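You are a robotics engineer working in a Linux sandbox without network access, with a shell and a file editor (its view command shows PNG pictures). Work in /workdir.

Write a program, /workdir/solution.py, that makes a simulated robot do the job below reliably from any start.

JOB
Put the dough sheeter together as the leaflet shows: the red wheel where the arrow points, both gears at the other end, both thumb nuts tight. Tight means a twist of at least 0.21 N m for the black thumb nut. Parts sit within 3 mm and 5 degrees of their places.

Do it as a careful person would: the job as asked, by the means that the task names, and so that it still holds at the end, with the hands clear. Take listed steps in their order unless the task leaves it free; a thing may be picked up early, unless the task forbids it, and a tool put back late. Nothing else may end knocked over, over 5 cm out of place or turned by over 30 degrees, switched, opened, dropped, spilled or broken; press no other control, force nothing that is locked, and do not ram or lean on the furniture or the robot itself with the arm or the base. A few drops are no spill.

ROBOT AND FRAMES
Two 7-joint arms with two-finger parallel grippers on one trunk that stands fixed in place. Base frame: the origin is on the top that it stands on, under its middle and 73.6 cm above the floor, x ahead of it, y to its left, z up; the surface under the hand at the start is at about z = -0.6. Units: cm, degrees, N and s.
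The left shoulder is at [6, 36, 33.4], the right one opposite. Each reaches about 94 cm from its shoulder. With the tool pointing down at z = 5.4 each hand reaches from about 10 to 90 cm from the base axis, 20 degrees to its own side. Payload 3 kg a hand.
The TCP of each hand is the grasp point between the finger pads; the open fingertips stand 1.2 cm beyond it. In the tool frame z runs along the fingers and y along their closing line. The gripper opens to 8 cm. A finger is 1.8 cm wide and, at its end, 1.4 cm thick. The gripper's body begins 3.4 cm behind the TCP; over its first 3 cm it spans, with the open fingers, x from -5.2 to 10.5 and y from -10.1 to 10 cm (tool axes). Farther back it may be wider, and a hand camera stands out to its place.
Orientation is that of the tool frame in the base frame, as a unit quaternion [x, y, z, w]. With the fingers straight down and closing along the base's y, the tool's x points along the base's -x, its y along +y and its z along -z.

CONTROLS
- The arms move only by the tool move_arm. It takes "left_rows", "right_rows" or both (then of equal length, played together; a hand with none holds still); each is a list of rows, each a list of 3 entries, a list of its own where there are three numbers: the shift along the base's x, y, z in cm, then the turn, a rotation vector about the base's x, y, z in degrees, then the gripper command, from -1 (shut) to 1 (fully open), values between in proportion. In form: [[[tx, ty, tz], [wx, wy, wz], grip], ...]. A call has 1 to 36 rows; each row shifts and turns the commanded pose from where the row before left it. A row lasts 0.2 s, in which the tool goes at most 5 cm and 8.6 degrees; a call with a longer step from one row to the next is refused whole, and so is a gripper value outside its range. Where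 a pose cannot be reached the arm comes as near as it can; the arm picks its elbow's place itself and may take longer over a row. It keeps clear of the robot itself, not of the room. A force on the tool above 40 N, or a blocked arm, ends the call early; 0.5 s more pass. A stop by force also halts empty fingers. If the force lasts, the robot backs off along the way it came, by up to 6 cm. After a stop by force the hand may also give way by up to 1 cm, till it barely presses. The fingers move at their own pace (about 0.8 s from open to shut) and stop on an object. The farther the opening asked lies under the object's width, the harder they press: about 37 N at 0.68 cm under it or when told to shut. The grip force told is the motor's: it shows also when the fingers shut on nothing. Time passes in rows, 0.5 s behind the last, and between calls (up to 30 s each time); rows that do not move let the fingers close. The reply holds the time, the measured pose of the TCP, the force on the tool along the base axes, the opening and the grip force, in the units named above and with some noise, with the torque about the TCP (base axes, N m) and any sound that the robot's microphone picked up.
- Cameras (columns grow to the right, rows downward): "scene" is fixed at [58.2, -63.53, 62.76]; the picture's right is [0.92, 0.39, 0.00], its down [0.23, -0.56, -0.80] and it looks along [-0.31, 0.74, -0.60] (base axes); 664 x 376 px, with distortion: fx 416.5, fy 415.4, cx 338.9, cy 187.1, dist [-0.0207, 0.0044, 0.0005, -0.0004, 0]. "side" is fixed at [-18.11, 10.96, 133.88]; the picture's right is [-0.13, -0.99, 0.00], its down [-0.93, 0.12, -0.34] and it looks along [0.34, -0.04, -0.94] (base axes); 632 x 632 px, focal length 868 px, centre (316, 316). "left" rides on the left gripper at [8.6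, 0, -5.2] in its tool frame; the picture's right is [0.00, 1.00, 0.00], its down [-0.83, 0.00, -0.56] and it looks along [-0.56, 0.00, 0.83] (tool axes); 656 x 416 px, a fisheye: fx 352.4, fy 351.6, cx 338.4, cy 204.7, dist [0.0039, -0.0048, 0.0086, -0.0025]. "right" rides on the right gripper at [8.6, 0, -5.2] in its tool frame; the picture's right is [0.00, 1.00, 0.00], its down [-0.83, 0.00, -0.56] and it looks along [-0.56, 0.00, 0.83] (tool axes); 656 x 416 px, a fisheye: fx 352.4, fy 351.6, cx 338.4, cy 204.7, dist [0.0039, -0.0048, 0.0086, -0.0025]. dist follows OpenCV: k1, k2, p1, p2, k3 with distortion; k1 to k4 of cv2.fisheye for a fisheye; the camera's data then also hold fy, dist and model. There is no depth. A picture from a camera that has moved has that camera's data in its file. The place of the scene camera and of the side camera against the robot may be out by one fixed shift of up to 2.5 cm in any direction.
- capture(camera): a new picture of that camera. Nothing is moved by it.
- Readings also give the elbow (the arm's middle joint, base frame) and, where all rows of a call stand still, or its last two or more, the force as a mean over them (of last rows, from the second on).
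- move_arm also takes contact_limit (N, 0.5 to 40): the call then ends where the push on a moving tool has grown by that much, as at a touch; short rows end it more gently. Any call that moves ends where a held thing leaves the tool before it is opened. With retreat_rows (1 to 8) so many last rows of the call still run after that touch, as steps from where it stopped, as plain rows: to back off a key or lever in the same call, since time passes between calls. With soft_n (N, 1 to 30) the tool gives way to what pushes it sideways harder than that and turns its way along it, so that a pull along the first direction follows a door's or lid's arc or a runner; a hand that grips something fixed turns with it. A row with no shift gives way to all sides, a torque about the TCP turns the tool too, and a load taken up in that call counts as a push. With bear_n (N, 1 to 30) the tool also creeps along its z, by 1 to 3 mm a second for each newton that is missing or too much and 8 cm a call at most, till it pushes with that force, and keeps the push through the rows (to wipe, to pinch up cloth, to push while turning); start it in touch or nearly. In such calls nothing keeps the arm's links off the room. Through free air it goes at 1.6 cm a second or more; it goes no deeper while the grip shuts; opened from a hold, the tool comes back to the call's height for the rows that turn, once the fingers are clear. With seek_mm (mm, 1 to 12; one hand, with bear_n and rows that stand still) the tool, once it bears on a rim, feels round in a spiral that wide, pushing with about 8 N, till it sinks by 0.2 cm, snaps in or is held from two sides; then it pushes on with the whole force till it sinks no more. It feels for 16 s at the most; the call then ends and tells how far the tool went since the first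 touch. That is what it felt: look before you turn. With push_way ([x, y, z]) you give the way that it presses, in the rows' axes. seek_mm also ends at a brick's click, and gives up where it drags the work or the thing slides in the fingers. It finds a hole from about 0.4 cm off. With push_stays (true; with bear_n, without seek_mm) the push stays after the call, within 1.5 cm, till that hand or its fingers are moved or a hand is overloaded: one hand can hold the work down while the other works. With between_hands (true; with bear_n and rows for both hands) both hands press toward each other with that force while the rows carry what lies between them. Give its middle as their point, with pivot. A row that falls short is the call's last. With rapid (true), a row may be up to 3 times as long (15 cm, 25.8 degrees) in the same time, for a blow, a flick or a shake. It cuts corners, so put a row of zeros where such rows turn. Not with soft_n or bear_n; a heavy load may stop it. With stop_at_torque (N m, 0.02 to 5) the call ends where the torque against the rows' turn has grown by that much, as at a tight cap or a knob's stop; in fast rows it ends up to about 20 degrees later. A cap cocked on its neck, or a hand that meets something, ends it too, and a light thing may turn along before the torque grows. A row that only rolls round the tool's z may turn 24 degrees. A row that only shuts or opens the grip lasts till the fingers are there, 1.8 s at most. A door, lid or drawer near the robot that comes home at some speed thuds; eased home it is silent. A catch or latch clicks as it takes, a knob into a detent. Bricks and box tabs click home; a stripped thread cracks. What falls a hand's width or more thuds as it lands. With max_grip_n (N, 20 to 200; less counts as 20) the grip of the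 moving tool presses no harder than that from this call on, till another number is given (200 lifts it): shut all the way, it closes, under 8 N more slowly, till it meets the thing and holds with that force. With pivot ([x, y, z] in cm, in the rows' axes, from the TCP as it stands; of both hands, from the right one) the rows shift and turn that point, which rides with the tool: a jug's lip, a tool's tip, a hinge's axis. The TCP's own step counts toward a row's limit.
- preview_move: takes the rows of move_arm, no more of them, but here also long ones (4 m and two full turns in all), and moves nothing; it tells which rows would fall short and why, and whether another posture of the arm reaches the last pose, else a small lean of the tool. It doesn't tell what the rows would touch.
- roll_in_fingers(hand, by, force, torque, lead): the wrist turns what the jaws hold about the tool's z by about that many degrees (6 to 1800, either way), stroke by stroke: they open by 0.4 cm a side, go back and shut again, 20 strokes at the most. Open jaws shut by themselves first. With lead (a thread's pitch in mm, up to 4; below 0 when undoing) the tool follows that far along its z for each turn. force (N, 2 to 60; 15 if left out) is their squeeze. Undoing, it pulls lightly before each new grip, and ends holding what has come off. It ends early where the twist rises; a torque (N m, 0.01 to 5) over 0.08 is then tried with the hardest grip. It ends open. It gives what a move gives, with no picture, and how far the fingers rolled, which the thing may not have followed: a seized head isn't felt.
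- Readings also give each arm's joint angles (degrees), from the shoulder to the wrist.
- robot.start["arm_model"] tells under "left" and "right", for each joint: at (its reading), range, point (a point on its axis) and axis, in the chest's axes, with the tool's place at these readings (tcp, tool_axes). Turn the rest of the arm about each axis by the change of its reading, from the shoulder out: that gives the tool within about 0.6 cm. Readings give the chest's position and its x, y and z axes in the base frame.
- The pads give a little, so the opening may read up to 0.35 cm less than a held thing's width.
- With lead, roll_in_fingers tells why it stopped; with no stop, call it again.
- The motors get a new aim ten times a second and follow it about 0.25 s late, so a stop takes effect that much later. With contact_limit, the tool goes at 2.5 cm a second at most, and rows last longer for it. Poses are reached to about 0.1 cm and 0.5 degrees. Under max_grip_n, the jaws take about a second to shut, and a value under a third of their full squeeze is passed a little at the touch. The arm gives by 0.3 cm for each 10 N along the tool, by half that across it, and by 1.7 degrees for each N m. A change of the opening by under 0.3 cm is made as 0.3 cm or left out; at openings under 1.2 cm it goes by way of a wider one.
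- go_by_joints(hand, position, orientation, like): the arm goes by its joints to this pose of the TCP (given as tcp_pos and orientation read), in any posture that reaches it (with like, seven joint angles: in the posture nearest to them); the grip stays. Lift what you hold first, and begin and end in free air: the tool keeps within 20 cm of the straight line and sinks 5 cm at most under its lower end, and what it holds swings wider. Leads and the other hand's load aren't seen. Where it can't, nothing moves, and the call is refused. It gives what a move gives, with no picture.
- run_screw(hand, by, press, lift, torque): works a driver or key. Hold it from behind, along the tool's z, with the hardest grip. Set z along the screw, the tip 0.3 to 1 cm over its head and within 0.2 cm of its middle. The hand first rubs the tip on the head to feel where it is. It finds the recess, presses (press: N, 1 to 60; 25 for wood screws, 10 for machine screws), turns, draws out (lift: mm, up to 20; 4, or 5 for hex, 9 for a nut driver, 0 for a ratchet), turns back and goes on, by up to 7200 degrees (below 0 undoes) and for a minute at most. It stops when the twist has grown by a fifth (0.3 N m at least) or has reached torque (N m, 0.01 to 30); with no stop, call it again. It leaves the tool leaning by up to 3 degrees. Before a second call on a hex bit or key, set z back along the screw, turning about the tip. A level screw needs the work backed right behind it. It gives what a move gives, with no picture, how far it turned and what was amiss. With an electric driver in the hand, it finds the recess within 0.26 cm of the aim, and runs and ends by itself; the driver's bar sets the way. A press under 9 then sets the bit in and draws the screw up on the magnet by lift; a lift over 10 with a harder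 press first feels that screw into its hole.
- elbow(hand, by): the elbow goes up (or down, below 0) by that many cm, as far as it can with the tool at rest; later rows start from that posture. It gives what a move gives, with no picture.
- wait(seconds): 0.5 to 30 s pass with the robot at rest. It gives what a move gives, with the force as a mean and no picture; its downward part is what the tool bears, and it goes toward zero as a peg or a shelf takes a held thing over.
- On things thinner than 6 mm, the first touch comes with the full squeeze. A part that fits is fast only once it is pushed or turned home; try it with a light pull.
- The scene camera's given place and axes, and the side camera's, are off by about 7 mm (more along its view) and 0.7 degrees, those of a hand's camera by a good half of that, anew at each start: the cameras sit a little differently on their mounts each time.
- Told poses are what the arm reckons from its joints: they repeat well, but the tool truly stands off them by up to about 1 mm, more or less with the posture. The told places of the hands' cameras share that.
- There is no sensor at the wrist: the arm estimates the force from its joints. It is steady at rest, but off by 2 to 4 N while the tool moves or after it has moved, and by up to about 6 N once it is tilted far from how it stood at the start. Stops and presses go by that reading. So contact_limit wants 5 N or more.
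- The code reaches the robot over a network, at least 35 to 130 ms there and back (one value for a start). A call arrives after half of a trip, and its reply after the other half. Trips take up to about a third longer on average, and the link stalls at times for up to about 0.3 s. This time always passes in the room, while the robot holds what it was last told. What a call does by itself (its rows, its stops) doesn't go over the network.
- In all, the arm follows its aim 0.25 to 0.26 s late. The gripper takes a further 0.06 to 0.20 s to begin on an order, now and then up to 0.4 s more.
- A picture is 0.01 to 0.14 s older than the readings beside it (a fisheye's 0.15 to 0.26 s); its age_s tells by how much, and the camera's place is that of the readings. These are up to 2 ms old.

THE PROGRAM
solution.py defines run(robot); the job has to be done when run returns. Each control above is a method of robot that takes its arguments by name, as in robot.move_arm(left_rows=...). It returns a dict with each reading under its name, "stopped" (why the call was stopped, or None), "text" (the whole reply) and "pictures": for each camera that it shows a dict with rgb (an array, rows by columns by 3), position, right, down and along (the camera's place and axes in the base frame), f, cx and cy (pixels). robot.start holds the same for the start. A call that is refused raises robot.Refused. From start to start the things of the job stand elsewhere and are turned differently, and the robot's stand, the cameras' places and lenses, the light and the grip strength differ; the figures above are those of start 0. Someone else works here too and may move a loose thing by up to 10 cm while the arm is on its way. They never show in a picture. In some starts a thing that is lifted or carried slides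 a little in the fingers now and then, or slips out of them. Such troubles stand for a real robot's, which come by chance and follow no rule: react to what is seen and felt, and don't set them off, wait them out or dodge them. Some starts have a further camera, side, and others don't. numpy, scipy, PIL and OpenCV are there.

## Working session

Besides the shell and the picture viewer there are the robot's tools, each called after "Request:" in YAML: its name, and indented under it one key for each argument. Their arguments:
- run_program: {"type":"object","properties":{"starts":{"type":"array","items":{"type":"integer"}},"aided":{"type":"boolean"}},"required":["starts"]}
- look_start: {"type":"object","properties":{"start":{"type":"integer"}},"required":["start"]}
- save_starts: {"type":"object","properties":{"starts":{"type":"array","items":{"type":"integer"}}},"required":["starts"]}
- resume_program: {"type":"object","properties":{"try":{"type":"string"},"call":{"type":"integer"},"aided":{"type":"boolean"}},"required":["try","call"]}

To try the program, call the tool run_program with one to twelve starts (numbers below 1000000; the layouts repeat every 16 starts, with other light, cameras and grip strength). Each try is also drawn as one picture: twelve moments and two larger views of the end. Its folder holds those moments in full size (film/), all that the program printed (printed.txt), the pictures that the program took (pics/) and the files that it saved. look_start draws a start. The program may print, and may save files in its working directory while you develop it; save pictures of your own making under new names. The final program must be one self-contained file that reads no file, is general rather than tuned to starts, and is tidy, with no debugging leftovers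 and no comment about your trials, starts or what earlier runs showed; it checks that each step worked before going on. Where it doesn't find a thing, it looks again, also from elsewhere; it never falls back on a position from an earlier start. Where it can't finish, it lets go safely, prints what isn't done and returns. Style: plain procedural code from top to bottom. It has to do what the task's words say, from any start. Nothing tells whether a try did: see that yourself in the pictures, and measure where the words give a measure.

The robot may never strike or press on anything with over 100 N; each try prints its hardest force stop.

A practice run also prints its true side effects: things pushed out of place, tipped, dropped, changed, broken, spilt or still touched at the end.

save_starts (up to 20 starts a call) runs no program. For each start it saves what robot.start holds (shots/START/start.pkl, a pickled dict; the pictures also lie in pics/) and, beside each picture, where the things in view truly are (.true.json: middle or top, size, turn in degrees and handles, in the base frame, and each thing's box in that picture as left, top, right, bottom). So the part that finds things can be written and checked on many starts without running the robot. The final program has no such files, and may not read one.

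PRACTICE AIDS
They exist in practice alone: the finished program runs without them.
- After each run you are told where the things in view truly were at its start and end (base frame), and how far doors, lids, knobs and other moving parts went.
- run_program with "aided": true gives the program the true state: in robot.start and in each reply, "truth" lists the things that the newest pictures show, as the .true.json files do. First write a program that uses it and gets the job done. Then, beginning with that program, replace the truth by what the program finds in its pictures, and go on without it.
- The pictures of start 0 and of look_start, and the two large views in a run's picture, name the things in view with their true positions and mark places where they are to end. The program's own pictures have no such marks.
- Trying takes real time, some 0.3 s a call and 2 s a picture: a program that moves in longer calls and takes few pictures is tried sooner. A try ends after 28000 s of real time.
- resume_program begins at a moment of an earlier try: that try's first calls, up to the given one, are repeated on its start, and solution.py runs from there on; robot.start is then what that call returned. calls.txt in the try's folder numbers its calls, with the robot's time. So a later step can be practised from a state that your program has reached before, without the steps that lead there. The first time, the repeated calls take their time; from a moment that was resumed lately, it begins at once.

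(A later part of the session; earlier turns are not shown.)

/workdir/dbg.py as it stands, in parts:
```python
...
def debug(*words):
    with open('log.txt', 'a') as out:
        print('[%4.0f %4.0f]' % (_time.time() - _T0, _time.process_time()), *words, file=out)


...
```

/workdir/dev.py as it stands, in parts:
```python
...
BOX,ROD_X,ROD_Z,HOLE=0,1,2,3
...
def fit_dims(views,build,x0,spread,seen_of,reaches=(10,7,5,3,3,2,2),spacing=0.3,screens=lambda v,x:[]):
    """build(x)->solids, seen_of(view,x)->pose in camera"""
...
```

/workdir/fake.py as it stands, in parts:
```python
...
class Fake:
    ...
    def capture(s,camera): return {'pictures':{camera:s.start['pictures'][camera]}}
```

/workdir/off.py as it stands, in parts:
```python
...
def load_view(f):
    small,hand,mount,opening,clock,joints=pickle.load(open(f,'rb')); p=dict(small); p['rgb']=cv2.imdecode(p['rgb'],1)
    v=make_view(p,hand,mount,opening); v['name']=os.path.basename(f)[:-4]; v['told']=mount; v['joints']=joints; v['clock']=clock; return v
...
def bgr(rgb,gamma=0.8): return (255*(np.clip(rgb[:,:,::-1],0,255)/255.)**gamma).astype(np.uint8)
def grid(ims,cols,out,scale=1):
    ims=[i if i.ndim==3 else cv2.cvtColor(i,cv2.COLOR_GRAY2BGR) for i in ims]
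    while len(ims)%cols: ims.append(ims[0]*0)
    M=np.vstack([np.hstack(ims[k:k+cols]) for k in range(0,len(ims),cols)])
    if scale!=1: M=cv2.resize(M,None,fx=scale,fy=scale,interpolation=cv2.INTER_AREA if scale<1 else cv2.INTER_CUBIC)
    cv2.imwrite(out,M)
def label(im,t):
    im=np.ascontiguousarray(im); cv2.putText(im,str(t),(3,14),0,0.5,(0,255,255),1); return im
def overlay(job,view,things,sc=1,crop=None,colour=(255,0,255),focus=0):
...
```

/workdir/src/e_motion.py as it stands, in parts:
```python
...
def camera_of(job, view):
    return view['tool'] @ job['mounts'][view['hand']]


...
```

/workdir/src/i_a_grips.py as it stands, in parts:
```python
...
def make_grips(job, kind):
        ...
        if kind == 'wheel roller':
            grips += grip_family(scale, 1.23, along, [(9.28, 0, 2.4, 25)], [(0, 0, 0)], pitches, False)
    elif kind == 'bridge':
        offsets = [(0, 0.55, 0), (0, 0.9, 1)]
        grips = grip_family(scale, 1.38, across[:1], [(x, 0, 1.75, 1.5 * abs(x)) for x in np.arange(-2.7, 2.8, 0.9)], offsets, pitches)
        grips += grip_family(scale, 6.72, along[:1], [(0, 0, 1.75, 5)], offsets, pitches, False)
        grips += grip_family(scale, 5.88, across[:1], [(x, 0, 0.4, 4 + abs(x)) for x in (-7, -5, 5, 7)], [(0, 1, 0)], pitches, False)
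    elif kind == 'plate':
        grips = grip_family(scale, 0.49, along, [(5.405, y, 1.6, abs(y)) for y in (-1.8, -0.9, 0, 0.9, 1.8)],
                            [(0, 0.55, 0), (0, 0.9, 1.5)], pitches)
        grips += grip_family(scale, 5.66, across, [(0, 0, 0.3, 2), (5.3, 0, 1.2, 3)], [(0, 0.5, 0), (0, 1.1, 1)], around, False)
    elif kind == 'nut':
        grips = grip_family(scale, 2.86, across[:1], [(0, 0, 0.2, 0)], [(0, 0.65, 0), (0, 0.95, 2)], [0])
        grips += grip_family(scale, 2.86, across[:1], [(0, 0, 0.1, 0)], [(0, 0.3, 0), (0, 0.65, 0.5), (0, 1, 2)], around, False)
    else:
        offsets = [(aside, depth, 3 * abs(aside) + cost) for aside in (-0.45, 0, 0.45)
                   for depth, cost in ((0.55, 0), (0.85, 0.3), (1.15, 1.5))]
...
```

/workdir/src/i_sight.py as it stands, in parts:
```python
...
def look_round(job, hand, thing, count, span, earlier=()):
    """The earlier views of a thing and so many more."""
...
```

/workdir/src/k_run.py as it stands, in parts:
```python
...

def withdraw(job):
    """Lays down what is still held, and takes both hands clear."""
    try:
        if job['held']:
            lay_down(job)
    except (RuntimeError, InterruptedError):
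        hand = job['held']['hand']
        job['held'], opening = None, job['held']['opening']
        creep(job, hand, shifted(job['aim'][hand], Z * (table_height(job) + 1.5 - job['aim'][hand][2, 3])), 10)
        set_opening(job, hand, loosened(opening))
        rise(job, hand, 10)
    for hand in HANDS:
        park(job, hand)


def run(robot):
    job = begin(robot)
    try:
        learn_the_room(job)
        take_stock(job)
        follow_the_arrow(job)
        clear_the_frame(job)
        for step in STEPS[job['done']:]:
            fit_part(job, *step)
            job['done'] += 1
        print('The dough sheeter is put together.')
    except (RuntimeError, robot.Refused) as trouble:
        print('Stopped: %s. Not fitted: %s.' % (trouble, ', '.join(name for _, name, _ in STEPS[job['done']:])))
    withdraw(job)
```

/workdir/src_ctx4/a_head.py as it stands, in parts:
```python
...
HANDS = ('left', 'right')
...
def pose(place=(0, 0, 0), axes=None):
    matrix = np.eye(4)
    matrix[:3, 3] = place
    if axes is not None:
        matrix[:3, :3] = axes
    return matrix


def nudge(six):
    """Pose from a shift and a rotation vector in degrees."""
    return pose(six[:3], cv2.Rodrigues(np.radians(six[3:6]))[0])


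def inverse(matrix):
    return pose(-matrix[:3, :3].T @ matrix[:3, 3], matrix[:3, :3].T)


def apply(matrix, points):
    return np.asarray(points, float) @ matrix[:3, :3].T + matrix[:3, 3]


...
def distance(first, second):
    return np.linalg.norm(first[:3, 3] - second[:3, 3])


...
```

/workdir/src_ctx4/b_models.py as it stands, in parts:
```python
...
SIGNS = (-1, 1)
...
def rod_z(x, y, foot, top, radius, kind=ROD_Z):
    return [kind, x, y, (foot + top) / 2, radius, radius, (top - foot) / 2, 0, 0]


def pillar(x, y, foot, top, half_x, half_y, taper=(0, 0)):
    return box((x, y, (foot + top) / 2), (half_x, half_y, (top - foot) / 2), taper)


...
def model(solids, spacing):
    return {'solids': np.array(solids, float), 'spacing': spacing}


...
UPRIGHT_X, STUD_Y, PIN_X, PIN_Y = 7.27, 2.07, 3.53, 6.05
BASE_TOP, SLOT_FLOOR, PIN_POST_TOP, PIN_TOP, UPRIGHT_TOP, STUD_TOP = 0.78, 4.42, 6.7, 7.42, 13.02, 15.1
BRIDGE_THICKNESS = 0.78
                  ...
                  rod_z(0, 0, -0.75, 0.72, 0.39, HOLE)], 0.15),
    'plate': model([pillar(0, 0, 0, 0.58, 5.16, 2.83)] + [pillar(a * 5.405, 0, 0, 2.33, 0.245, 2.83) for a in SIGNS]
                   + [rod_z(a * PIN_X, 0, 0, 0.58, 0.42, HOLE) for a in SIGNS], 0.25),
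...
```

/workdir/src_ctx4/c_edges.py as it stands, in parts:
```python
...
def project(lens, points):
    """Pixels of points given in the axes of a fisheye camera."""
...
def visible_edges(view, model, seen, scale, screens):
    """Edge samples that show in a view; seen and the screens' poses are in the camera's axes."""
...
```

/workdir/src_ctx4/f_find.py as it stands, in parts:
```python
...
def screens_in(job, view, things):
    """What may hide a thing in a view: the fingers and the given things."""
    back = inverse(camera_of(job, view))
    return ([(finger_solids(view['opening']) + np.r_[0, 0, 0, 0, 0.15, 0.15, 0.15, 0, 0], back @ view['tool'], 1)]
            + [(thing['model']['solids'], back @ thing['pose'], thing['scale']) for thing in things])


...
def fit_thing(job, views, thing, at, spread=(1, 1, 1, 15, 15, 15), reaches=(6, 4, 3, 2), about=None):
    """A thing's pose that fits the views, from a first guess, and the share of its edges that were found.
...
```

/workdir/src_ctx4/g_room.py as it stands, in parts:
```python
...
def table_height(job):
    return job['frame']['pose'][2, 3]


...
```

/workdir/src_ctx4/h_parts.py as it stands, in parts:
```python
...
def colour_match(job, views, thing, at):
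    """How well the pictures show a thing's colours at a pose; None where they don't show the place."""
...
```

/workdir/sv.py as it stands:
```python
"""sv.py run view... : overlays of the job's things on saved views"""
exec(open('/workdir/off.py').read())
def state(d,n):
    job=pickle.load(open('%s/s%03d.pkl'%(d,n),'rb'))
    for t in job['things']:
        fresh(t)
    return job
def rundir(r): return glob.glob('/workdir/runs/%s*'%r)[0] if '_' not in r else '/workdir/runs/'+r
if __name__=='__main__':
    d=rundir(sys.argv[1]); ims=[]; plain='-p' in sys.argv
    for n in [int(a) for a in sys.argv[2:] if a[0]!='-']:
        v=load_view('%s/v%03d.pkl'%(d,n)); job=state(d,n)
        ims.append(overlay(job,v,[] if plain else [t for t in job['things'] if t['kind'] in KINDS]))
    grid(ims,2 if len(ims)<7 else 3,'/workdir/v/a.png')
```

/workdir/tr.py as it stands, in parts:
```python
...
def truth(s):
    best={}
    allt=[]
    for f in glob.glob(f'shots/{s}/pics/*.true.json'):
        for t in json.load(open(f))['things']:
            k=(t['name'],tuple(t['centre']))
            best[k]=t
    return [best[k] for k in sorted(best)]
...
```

```bash
cd /workdir; cut -c1-220 runs/017*/log.txt
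```

```text
[ 181    4] == checkpoint 27 step 7 clock 703.4 held False
[ 190    6] inspect nut ['v111', 'v112'] 0.61 [29.88 30.46  1.38] [-0.   -0.06  0.05] [-0.  0.  1.]
[ 190    6]   neighbour nut [35.91 38.18] 1.0
[ 191    7] plan nut right exact 6.2 tilt 0 [0.   0.   1.15] 4.9 7.5 0
[ 196    7] still there v113 0.51 1.0 [-0.08 -0.04  0.  ] 0.0
[ 199    7] still there v114 0.47 1.0 [ 0.04  0.05 -0.  ] 0.1
[ 201    7] take right True [ 0.03 -0.05  0.01]
[ 202    7] closed 2.9 2.87 [1.4, -0.9, 3.2] 33.8
[ 206    7] lifted 2.9 [0.8, -0.9, 2.4] [0.05, -0.17, 0.06]
[ 207    7] seat v115 0.67 [-0.07  0.01  0.11] [0.11 1.13 0.01]
[ 216    7] put in nut height 4.5 entry 1.31 short 0 tilt 1 [  59.07    6.3     0.    131.56    0.17   43.33 -171.07]
[ 217    7] seat v116 0.71 [-0.01  0.    0.01] [-0.03 -0.89  0.  ]
[ 217    7] frame v116 0.52 [-0.04  0.01 -0.02] [-0.05  0.   -0.26]
[ 221    7] seat v117 0.74 [-0.01  0.    0.01] [-0.03 -0.49  0.  ]
[ 221    7] frame v117 0.52 [-0.05  0.01 -0.03] [-0.04 -0.   -0.17]
[ 228    7]   ! start_thread glide right stopped in row 9 (right hand): the force on the tool changed by as much as was asked; the commanded pose now l [32.7   8.59 16.85] off [ 0.01 -0.04  0.7 ] 0.3 F [3.7, -0.6, 1.9] w
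[ 228    7] touch [0.02 0.03 1.23]
[ 235    7] bear 200 [32.68  8.57 15.03] [1.1, 0.1, 4.9] [-0.12, 0.09, 0.23] None
[ 281    7] rolled 720.0 None v118 0.45 0.5 [0.03 0.05 0.43] [ 67.1  11.1  -8.1 133.2   3.9  36.3  26.3]
[ 321    8] rolled 720.0 None v119 0.18 0.43 [0.04 0.08 0.17] [ 45.7  11.4  13.3 133.8  -5.8  34.9  34.1]
[ 376    8]   ! put_in run_down right the twist at the wrist rose to the torque asked for [32.66  8.52 15.25] off [0. 0. 0.] 0.0 F [1.5, 0.6, 1.4] w 4.49
[ 377    8] rolled 613.0 the twist at the wrist rose to the torque asked for v120 0 0.44 [ 0.06 -0.04  0.03] [ 25.6  13.8  33.  133.3 -13.4  35.9 -62.7]
[ 383    8] twists 0.03 [0.44 0.62 0.55]
[ 389    8] seated ['v121', 'v122'] 0.51 [0.02 0.04 0.02] 0.07
[ 390    8] == checkpoint 28 step 8 clock 962.9 held False
[ 397    9] inspect nut ['v123', 'v124'] 0.66 [35.94 38.16  1.4 ] [ 0.03 -0.03  0.04] [-0. -0.  1.]
[ 397    9]   neighbour plate [54.12 29.07] 1.0
[ 398    9] plan nut right exact 5.9 tilt 0 [0.   0.   1.15] 4.9 7.5 0
[ 403    9] still there v125 0.51 0.96 [-0.08 -0.01 -0.  ] 0.0
[ 406   10] still there v126 0.48 0.99 [-0.04 -0.01 -0.  ] 0.1
[ 409   10] take right True [ 0.04 -0.02  0.02]
[ 410   10] closed 2.9 2.87 [0.2, -1.0, 1.4] 33.6
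[ 414   10] lifted 2.9 [1.4, -0.8, -0.8] [0.05, -0.08, -0.02]
[ 415   10] seat v127 0.55 [-0.1  -0.    0.11] [0.12 1.84 0.01]
[ 421   10] put in nut height 4.5 entry 1.31 short 0 tilt 2 [ 44.67  -7.81   0.   149.57  -3.12  38.23  97.1 ]
[ 421   10] seat v128 0.61 [-0.03  0.02  0.03] [-0.07  0.1   0.  ]
[ 421   10] frame v128 0.58 [ 0.07  0.07 -0.02] [ 0.02 -0.02  0.07]
[ 425   10] seat v129 0.6 [-0.03 -0.01  0.02] [-0.09  0.01  0.01]
[ 425   10] frame v129 0.61 [ 0.07  0.04 -0.02] [ 0.03 -0.02  0.1 ]
[ 431   10]   ! start_thread glide right stopped in row 11 (right hand): the force on the tool changed by as much as was asked; the commanded pose now  [36.77 -6.04 16.47] off [-0.04  0.11  0.32] 0.1 F [1.3, 0.3, -0.7] w
[ 431   10] touch [ 0.04 -0.04  0.84]
[ 438   10] bear -218 [36.88 -6.15 14.65] [3.1, -0.2, 5.8] [-0.1, 0.07, -0.33] None
[ 444   10] bear 200 [36.77 -6.08 14.57] [-3.5, 3.0, 5.3] [0.11, -0.24, 0.08] None
[ 487   10] rolled 720.0 None v130 0.01 0.54 [ 0.05 -0.05  0.39] [ 26.4  -0.6  17.7 150.4   0.4  30.9  75.9]
[ 527   10] rolled 720.0 None v131 0.14 0.47 [-0.01 -0.    0.21] [ 23.2  -1.2  20.9 150.9   1.8  30.1  74.9]
[ 573   10]   ! put_in run_down right the twist at the wrist rose to the torque asked for [36.85 -6.14 15.2 ] off [0. 0. 0.] 0.0 F [0.0, 1.1, 2.2] w 4.51
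[ 574   10] rolled 586.0 the twist at the wrist rose to the torque asked for v132 0.01 0.51 [-0.04  0.01 -0.03] [  23.8   -0.7   20.2  150.7    1.5   30.1 -110.2]
[ 582   10] twists 0.09 [0.42 0.47 0.52]
[ 588   11] seated ['v133', 'v134'] 0.54 [-0.02  0.03  0.03] 0.09
[ 589   11] == checkpoint 29 step 9 clock 1212.7 held False
[ 593   11] inspect plate ['v135', 'v136'] 0.67 [ 47.88 -27.51  -0.29] [-0.06 -0.08  0.2 ] [0. 0. 1.]
[ 594   12] plan plate right exact 7.5 tilt 10 [5.43 0.16 2.49] 2.5 7.5 0
[ 596   12] still there v137 0.67 1.0 [-0.02 -0.   -0.02] 0.3
[ 599   12] still there v138 0.74 1.0 [-0.01 -0.03 -0.03] 0.1
[ 600   12] take right True [-0.03  0.02  0.  ]
[ 601   12] closed 0.44 0.49 [0.7, 0.7, 1.2] 34.7
[ 604   12] lifted 0.44 [1.8, 1.0, 0.1] [0.01, -0.01, -0.02]
[ 605   12] seat v139 0.65 [-0.02  0.01  0.1 ] [ 0.08  0.57 -0.07]
[ 609   12] put in plate height 12.0 entry 0.72 short 0 tilt 10 [  63.72   -2.02    0.    142.19  -14.72   36.39 -104.59]
[ 609   12] seat doubtful 0.42
[ 610   12] seat v140 0.62 [-0.13  0.    0.63] [ 0.55 -1.85 -0.23]
[ 610   12] frame v140 0.56 [-0.02  0.   -0.01] [-0.02  0.01 -0.04]
[ 615   12] seat v141 0.85 [ 0.   -0.   -0.01] [ 0.01  0.15 -0.05]
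[ 615   12] frame v141 0.0 [-0.  0.  0.] [-0.  0. -0.]
[ 619   12] push (0, 0) [ 0.01  0.01 -0.01] [0.1, -1.1, 5.5] [-0.08, -0.09, 0.19] v142
[ 626   13] seated ['v143', 'v144'] 0.65 [-0.01  0.01  0.14] 0.15
[ 626   13] == checkpoint 30 step 10 clock 1263.7 held False
[ 634   13] inspect plate ['v145', 'v146'] 0.73 [54.1  29.13 -0.4 ] [-0.02  0.05 -0.06] [0. 0. 1.]
[ 634   14] plan plate left exact 7.5 tilt 10 [5.43 0.16 2.49] 2.5 7.5 0
[ 637   14] still there v147 0.79 1.0 [-0.01  0.05 -0.  ] 0.1
[ 639   14] still there v148 0.77 1.0 [ 0.01 -0.02 -0.01] 0.1
[ 641   14] take left True [-0.02 -0.01 -0.02]
[ 642   14] closed 0.44 0.49 [0.6, 1.7, 3.2] 34.8
[ 645   14] lifted 0.44 [-0.3, 1.5, -0.7] [-0.26, -0.07, -0.23]
[ 646   14] seat v149 0.68 [ 0.01  0.01 -0.04] [ 0.06  0.41 -0.07]
[ 653   14] put in plate height 10.5 entry 0.72 short 0 tilt 9 [ 47.3   11.34   0.   124.67   8.79  50.87  41.28]
[ 654   15] seat v150 0.62 [ 0.01 -0.01  0.03] [ 0.1  -0.27 -0.13]
[ 654   15] frame v150 0.56 [0.02 0.03 0.01] [-0.01 -0.   -0.1 ]
[ 660   15] seat v151 0.58 [-0.    0.01 -0.01] [-0.2  -0.13  0.01]
[ 660   15] frame v151 0.0 [0. 0. 0.] [-0.  0. -0.]
[ 664   15] push (0, 0) [-0.03  0.01  0.09] [-1.0, 1.5, 6.0] [0.02, 0.03, 0.02] v152
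[ 671   15] seated ['v153', 'v154'] 0.68 [0.   0.05 0.14] 0.16
```

View /workdir/runs/017_start3/film.png

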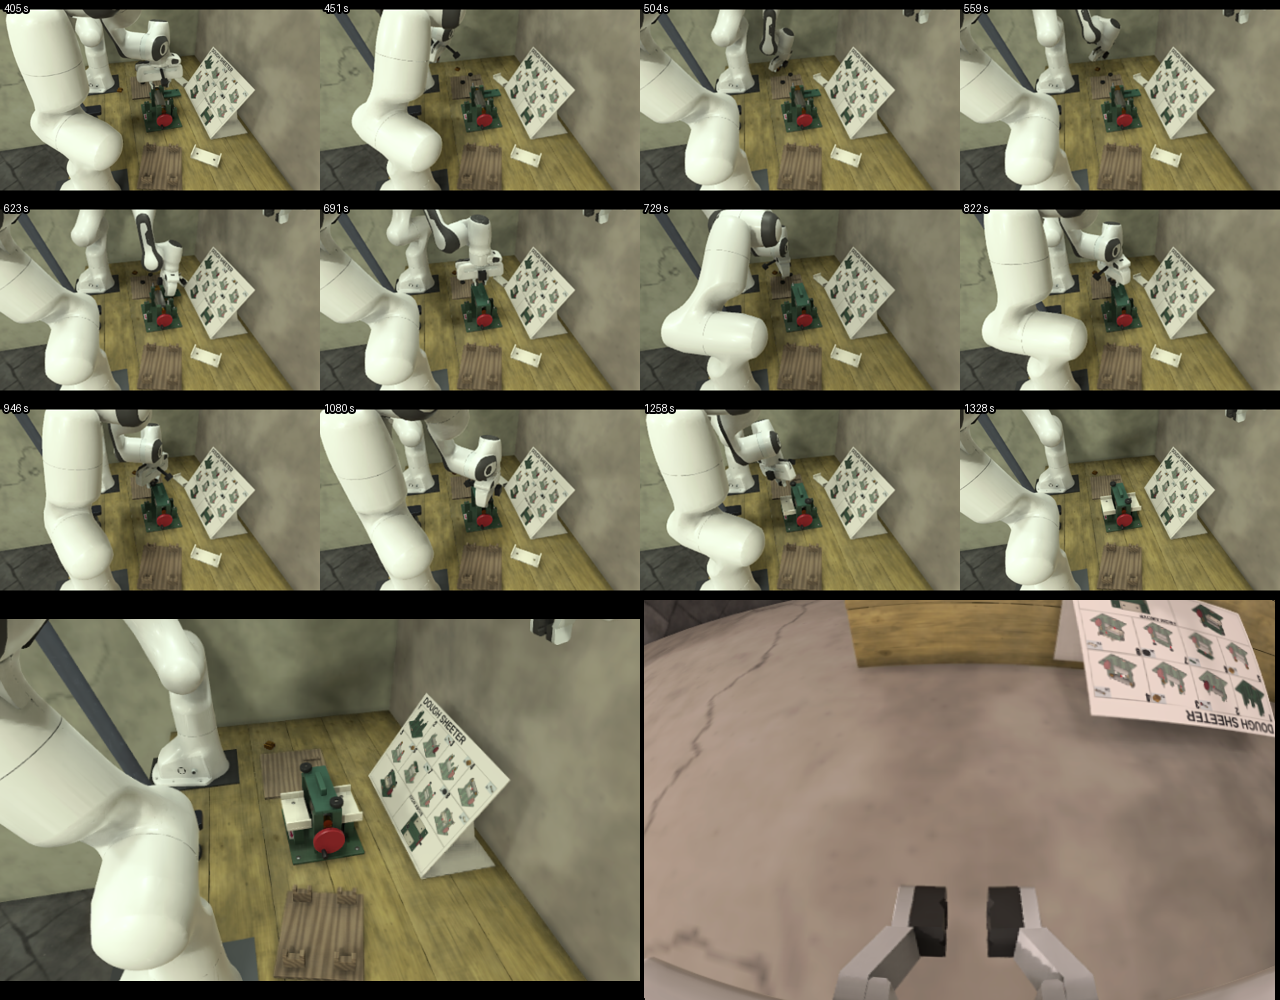

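```bash
cd /workdir; export OMP_NUM_THREADS=1; ls runs/017*/film | tail -4; python3 - <<'EOF'
exec(open('/workdir/sv.py').read().split("if __name__")[0])
import glob
f=sorted(glob.glob('runs/017*/film/*'))
im=cv2.imread('runs/017_start3/film.png')[700:900,220:420]
im=cv2.resize(im,(656,416),interpolation=cv2.INTER_CUBIC)
d=rundir('017'); ims=[im]
for n in (139,140,143,152,154):
    v=load_view('%s/v%03d.pkl'%(d,n)); job=state(d,n+1 if n<154 else n)
    ims.append(overlay(job,v,[t for t in job['things'] if t['kind']=='plate'] if n in(143,154) else []))
grid(ims,2,'v/a.png')
EOF
```

```text
08_946s.png
09_1080s.png
10_1258s.png
11_1328s.png
```

View /workdir/v/a.png

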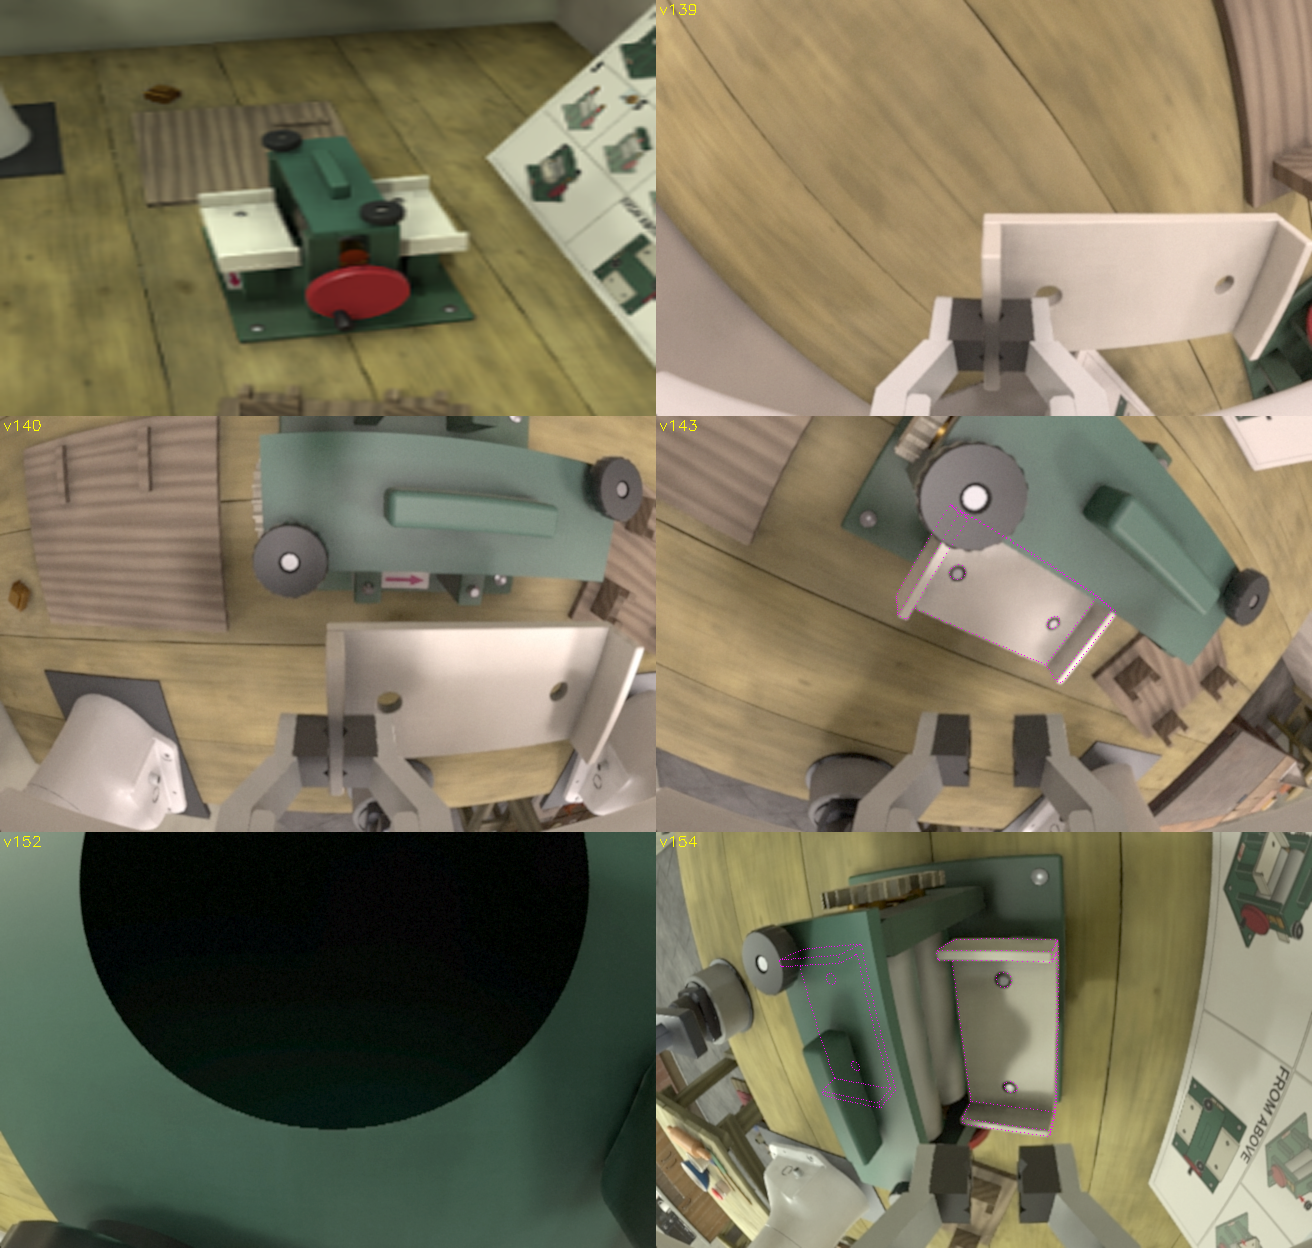

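```bash
cd /workdir; cat t22.py; grep -n "def fit_dims" -A40 dev.py
```

```text
exec(open('/workdir/sv.py').read().split("if __name__")[0])
src=open('dev.py').read(); exec(src[src.index('def fit_dims'):])
d=rundir('009'); job=state(d,90); s=job['frame']['scale']
groups=[(30,31,32,33),(39,40,41,42,43,44),(65,66,67,68,69,70,71,72,73,74,77,80),(34,35,36),(45,46,47)]
V=[];P=[]
for g,ns in enumerate(groups):
    j=state(d,ns[-1] if g<3 else ns[0]); v=load_view('%s/v%03d.pkl'%(d,ns[-1]))
    t=min([t for t in j['things'] if t['kind']=='block' and not t['placed']],key=lambda t:distance(t['pose'],v['tool']))
    if g>=3:
        S=j['held']['seat']; y=np.sign(S[1,0])*Y; z=unit(S[:3,2]*(1,0,1)); S[:3,:3]=np.c_[y,np.cross(z,y),z]
    P.append(t['pose'] if g<3 else j['held']['seat'])
    for n in ns:
        v=load_view('%s/v%03d.pkl'%(d,n)); v['g']=g; v['i']=len(V); V.append(v)
def build(x):
    hx,hy,hz,ch,cw,fo,ft,fy,fz,th,tw=x[:11]*s
    return np.array(bevelled(0,(hx,hy,hz),ch,(0,cw))+sum([bevelled(a*(fo-ft/2),(ft/2,fy,fz),th,(tw,0)) for a in SIGNS],[]))
def seen(v,x):
    at=P[v['g']]@nudge(x[11+6*v['g']:17+6*v['g']]); 
    if v['g']>=3: at=v['tool']@at
    return pose((*x[41+2*v['i']:43+2*v['i']],0))@inverse(camera_of(job,v))@at
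x0=np.r_[.87,.99,1.1,.15,.15,1.13,.27,1.39,.68,.2,.06,np.zeros(30+2*len(V))]
sp=np.r_[[.1,.1,.002,.001,.001,.02,.1,.1,.1,.1,.05],np.tile([.1,.1,.1,.1,.1,2],3),np.tile([.1,.1,.1,.3,.3,.3],2),[0.05]*(2*len(V))]
x,sd=fit_dims(V,build,x0,sp,seen,reaches=(4,3,3,2,2,2,2),spacing=0.15,screens=lambda v,x:[] if v['g']>2 else screens_in(job,v,[]))
x0=x.copy(); sp[2:5]=.05; x,sd=fit_dims(V,build,x0,sp,seen,reaches=(1.5,1.5,1.5),spacing=0.15,screens=lambda v,x:screens_in(job,v,[]))
np.set_printoptions(precision=3); print(x[:11],'\n',sd[:11]); print(x[11:41].reshape(5,6))
ims=[]
for v in [V[i] for i in (0,1,3,9,15,21,22,24,25)]:
    S=seen(v,x); sc=np.linalg.norm(S[:3,3])/2.8; c=project(v['lens'],S[:3,3])
    im=cv2.resize(bgr(v['rgb'],0.55),None,fx=sc,fy=sc,interpolation=cv2.INTER_CUBIC)
    for p in visible_edges(v,model(build(x),0.1),S,1,screens_in(job,v,[]))['pixels']: cv2.circle(im,tuple(np.round((p+0.5)*sc-0.5).astype(int)),1,(255,0,255),-1)
    ims.append(label(cv2.getRectSubPix(im,(460,460),tuple(map(float,np.round(c*sc)))),v['name']))
grid(ims,3,'v/a.png')
30:def fit_dims(views,build,x0,spread,seen_of,reaches=(10,7,5,3,3,2,2),spacing=0.3,screens=lambda v,x:[]):
31-    """build(x)->solids, seen_of(view,x)->pose in camera"""
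32-    from scipy.optimize import least_squares
33-    x0=np.array(x0,float); x=x0.copy(); spread=np.array(spread,float)
34-    for reach in reaches:
35-        m={'solids':build(x),'spacing':spacing}
36-        E=[(v,visible_edges(v,m,seen_of(v,x),1,screens(v,x))) for v in views]; E=[(v,e) for v,e in E if len(e['points'])]
37-        off,st=(np.concatenate(p) for p in zip(*[edge_candidates(v,e,reach) for v,e in E]))
38-        def res(x):
39-            s=build(x)
40-            return np.concatenate([((project(v['lens'],apply(seen_of(v,x),solid_points(s,e['owner'],e['spots'])))-e['pixels'])*e['normal']).sum(1) for v,e in E])
41-        J=np.array([res(x+d)/1e-4 for d in np.eye(len(x))*1e-4]).T
42-        ch=np.zeros(len(x))
43-        for w in np.geomspace(reach*0.6,max(0.6,reach*0.2),8):
44-            miss=off-(J@ch)[:,None]; pull=st*np.exp(-0.5*(miss/w)**2); pull=pull/(pull.sum(1,keepdims=True)+0.15)*st/max(w,1)**2
45-            N=J.T@(J*pull.sum(1)[:,None])+np.diag(spread**-2.)
46-            ch+=np.linalg.solve(N,J.T@(pull*miss).sum(1)+(x0-x-ch)/spread**2)
47-        x=x+ch
48-        miss=off-(J@ch)[:,None]; share=np.mean((np.sqrt(st)*np.exp(-0.5*(miss/0.8)**2)).max(1))
49-    print('share',round(share,3),'n',len(off))
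50-    return x,np.sqrt(np.diag(np.linalg.inv(N)))
```

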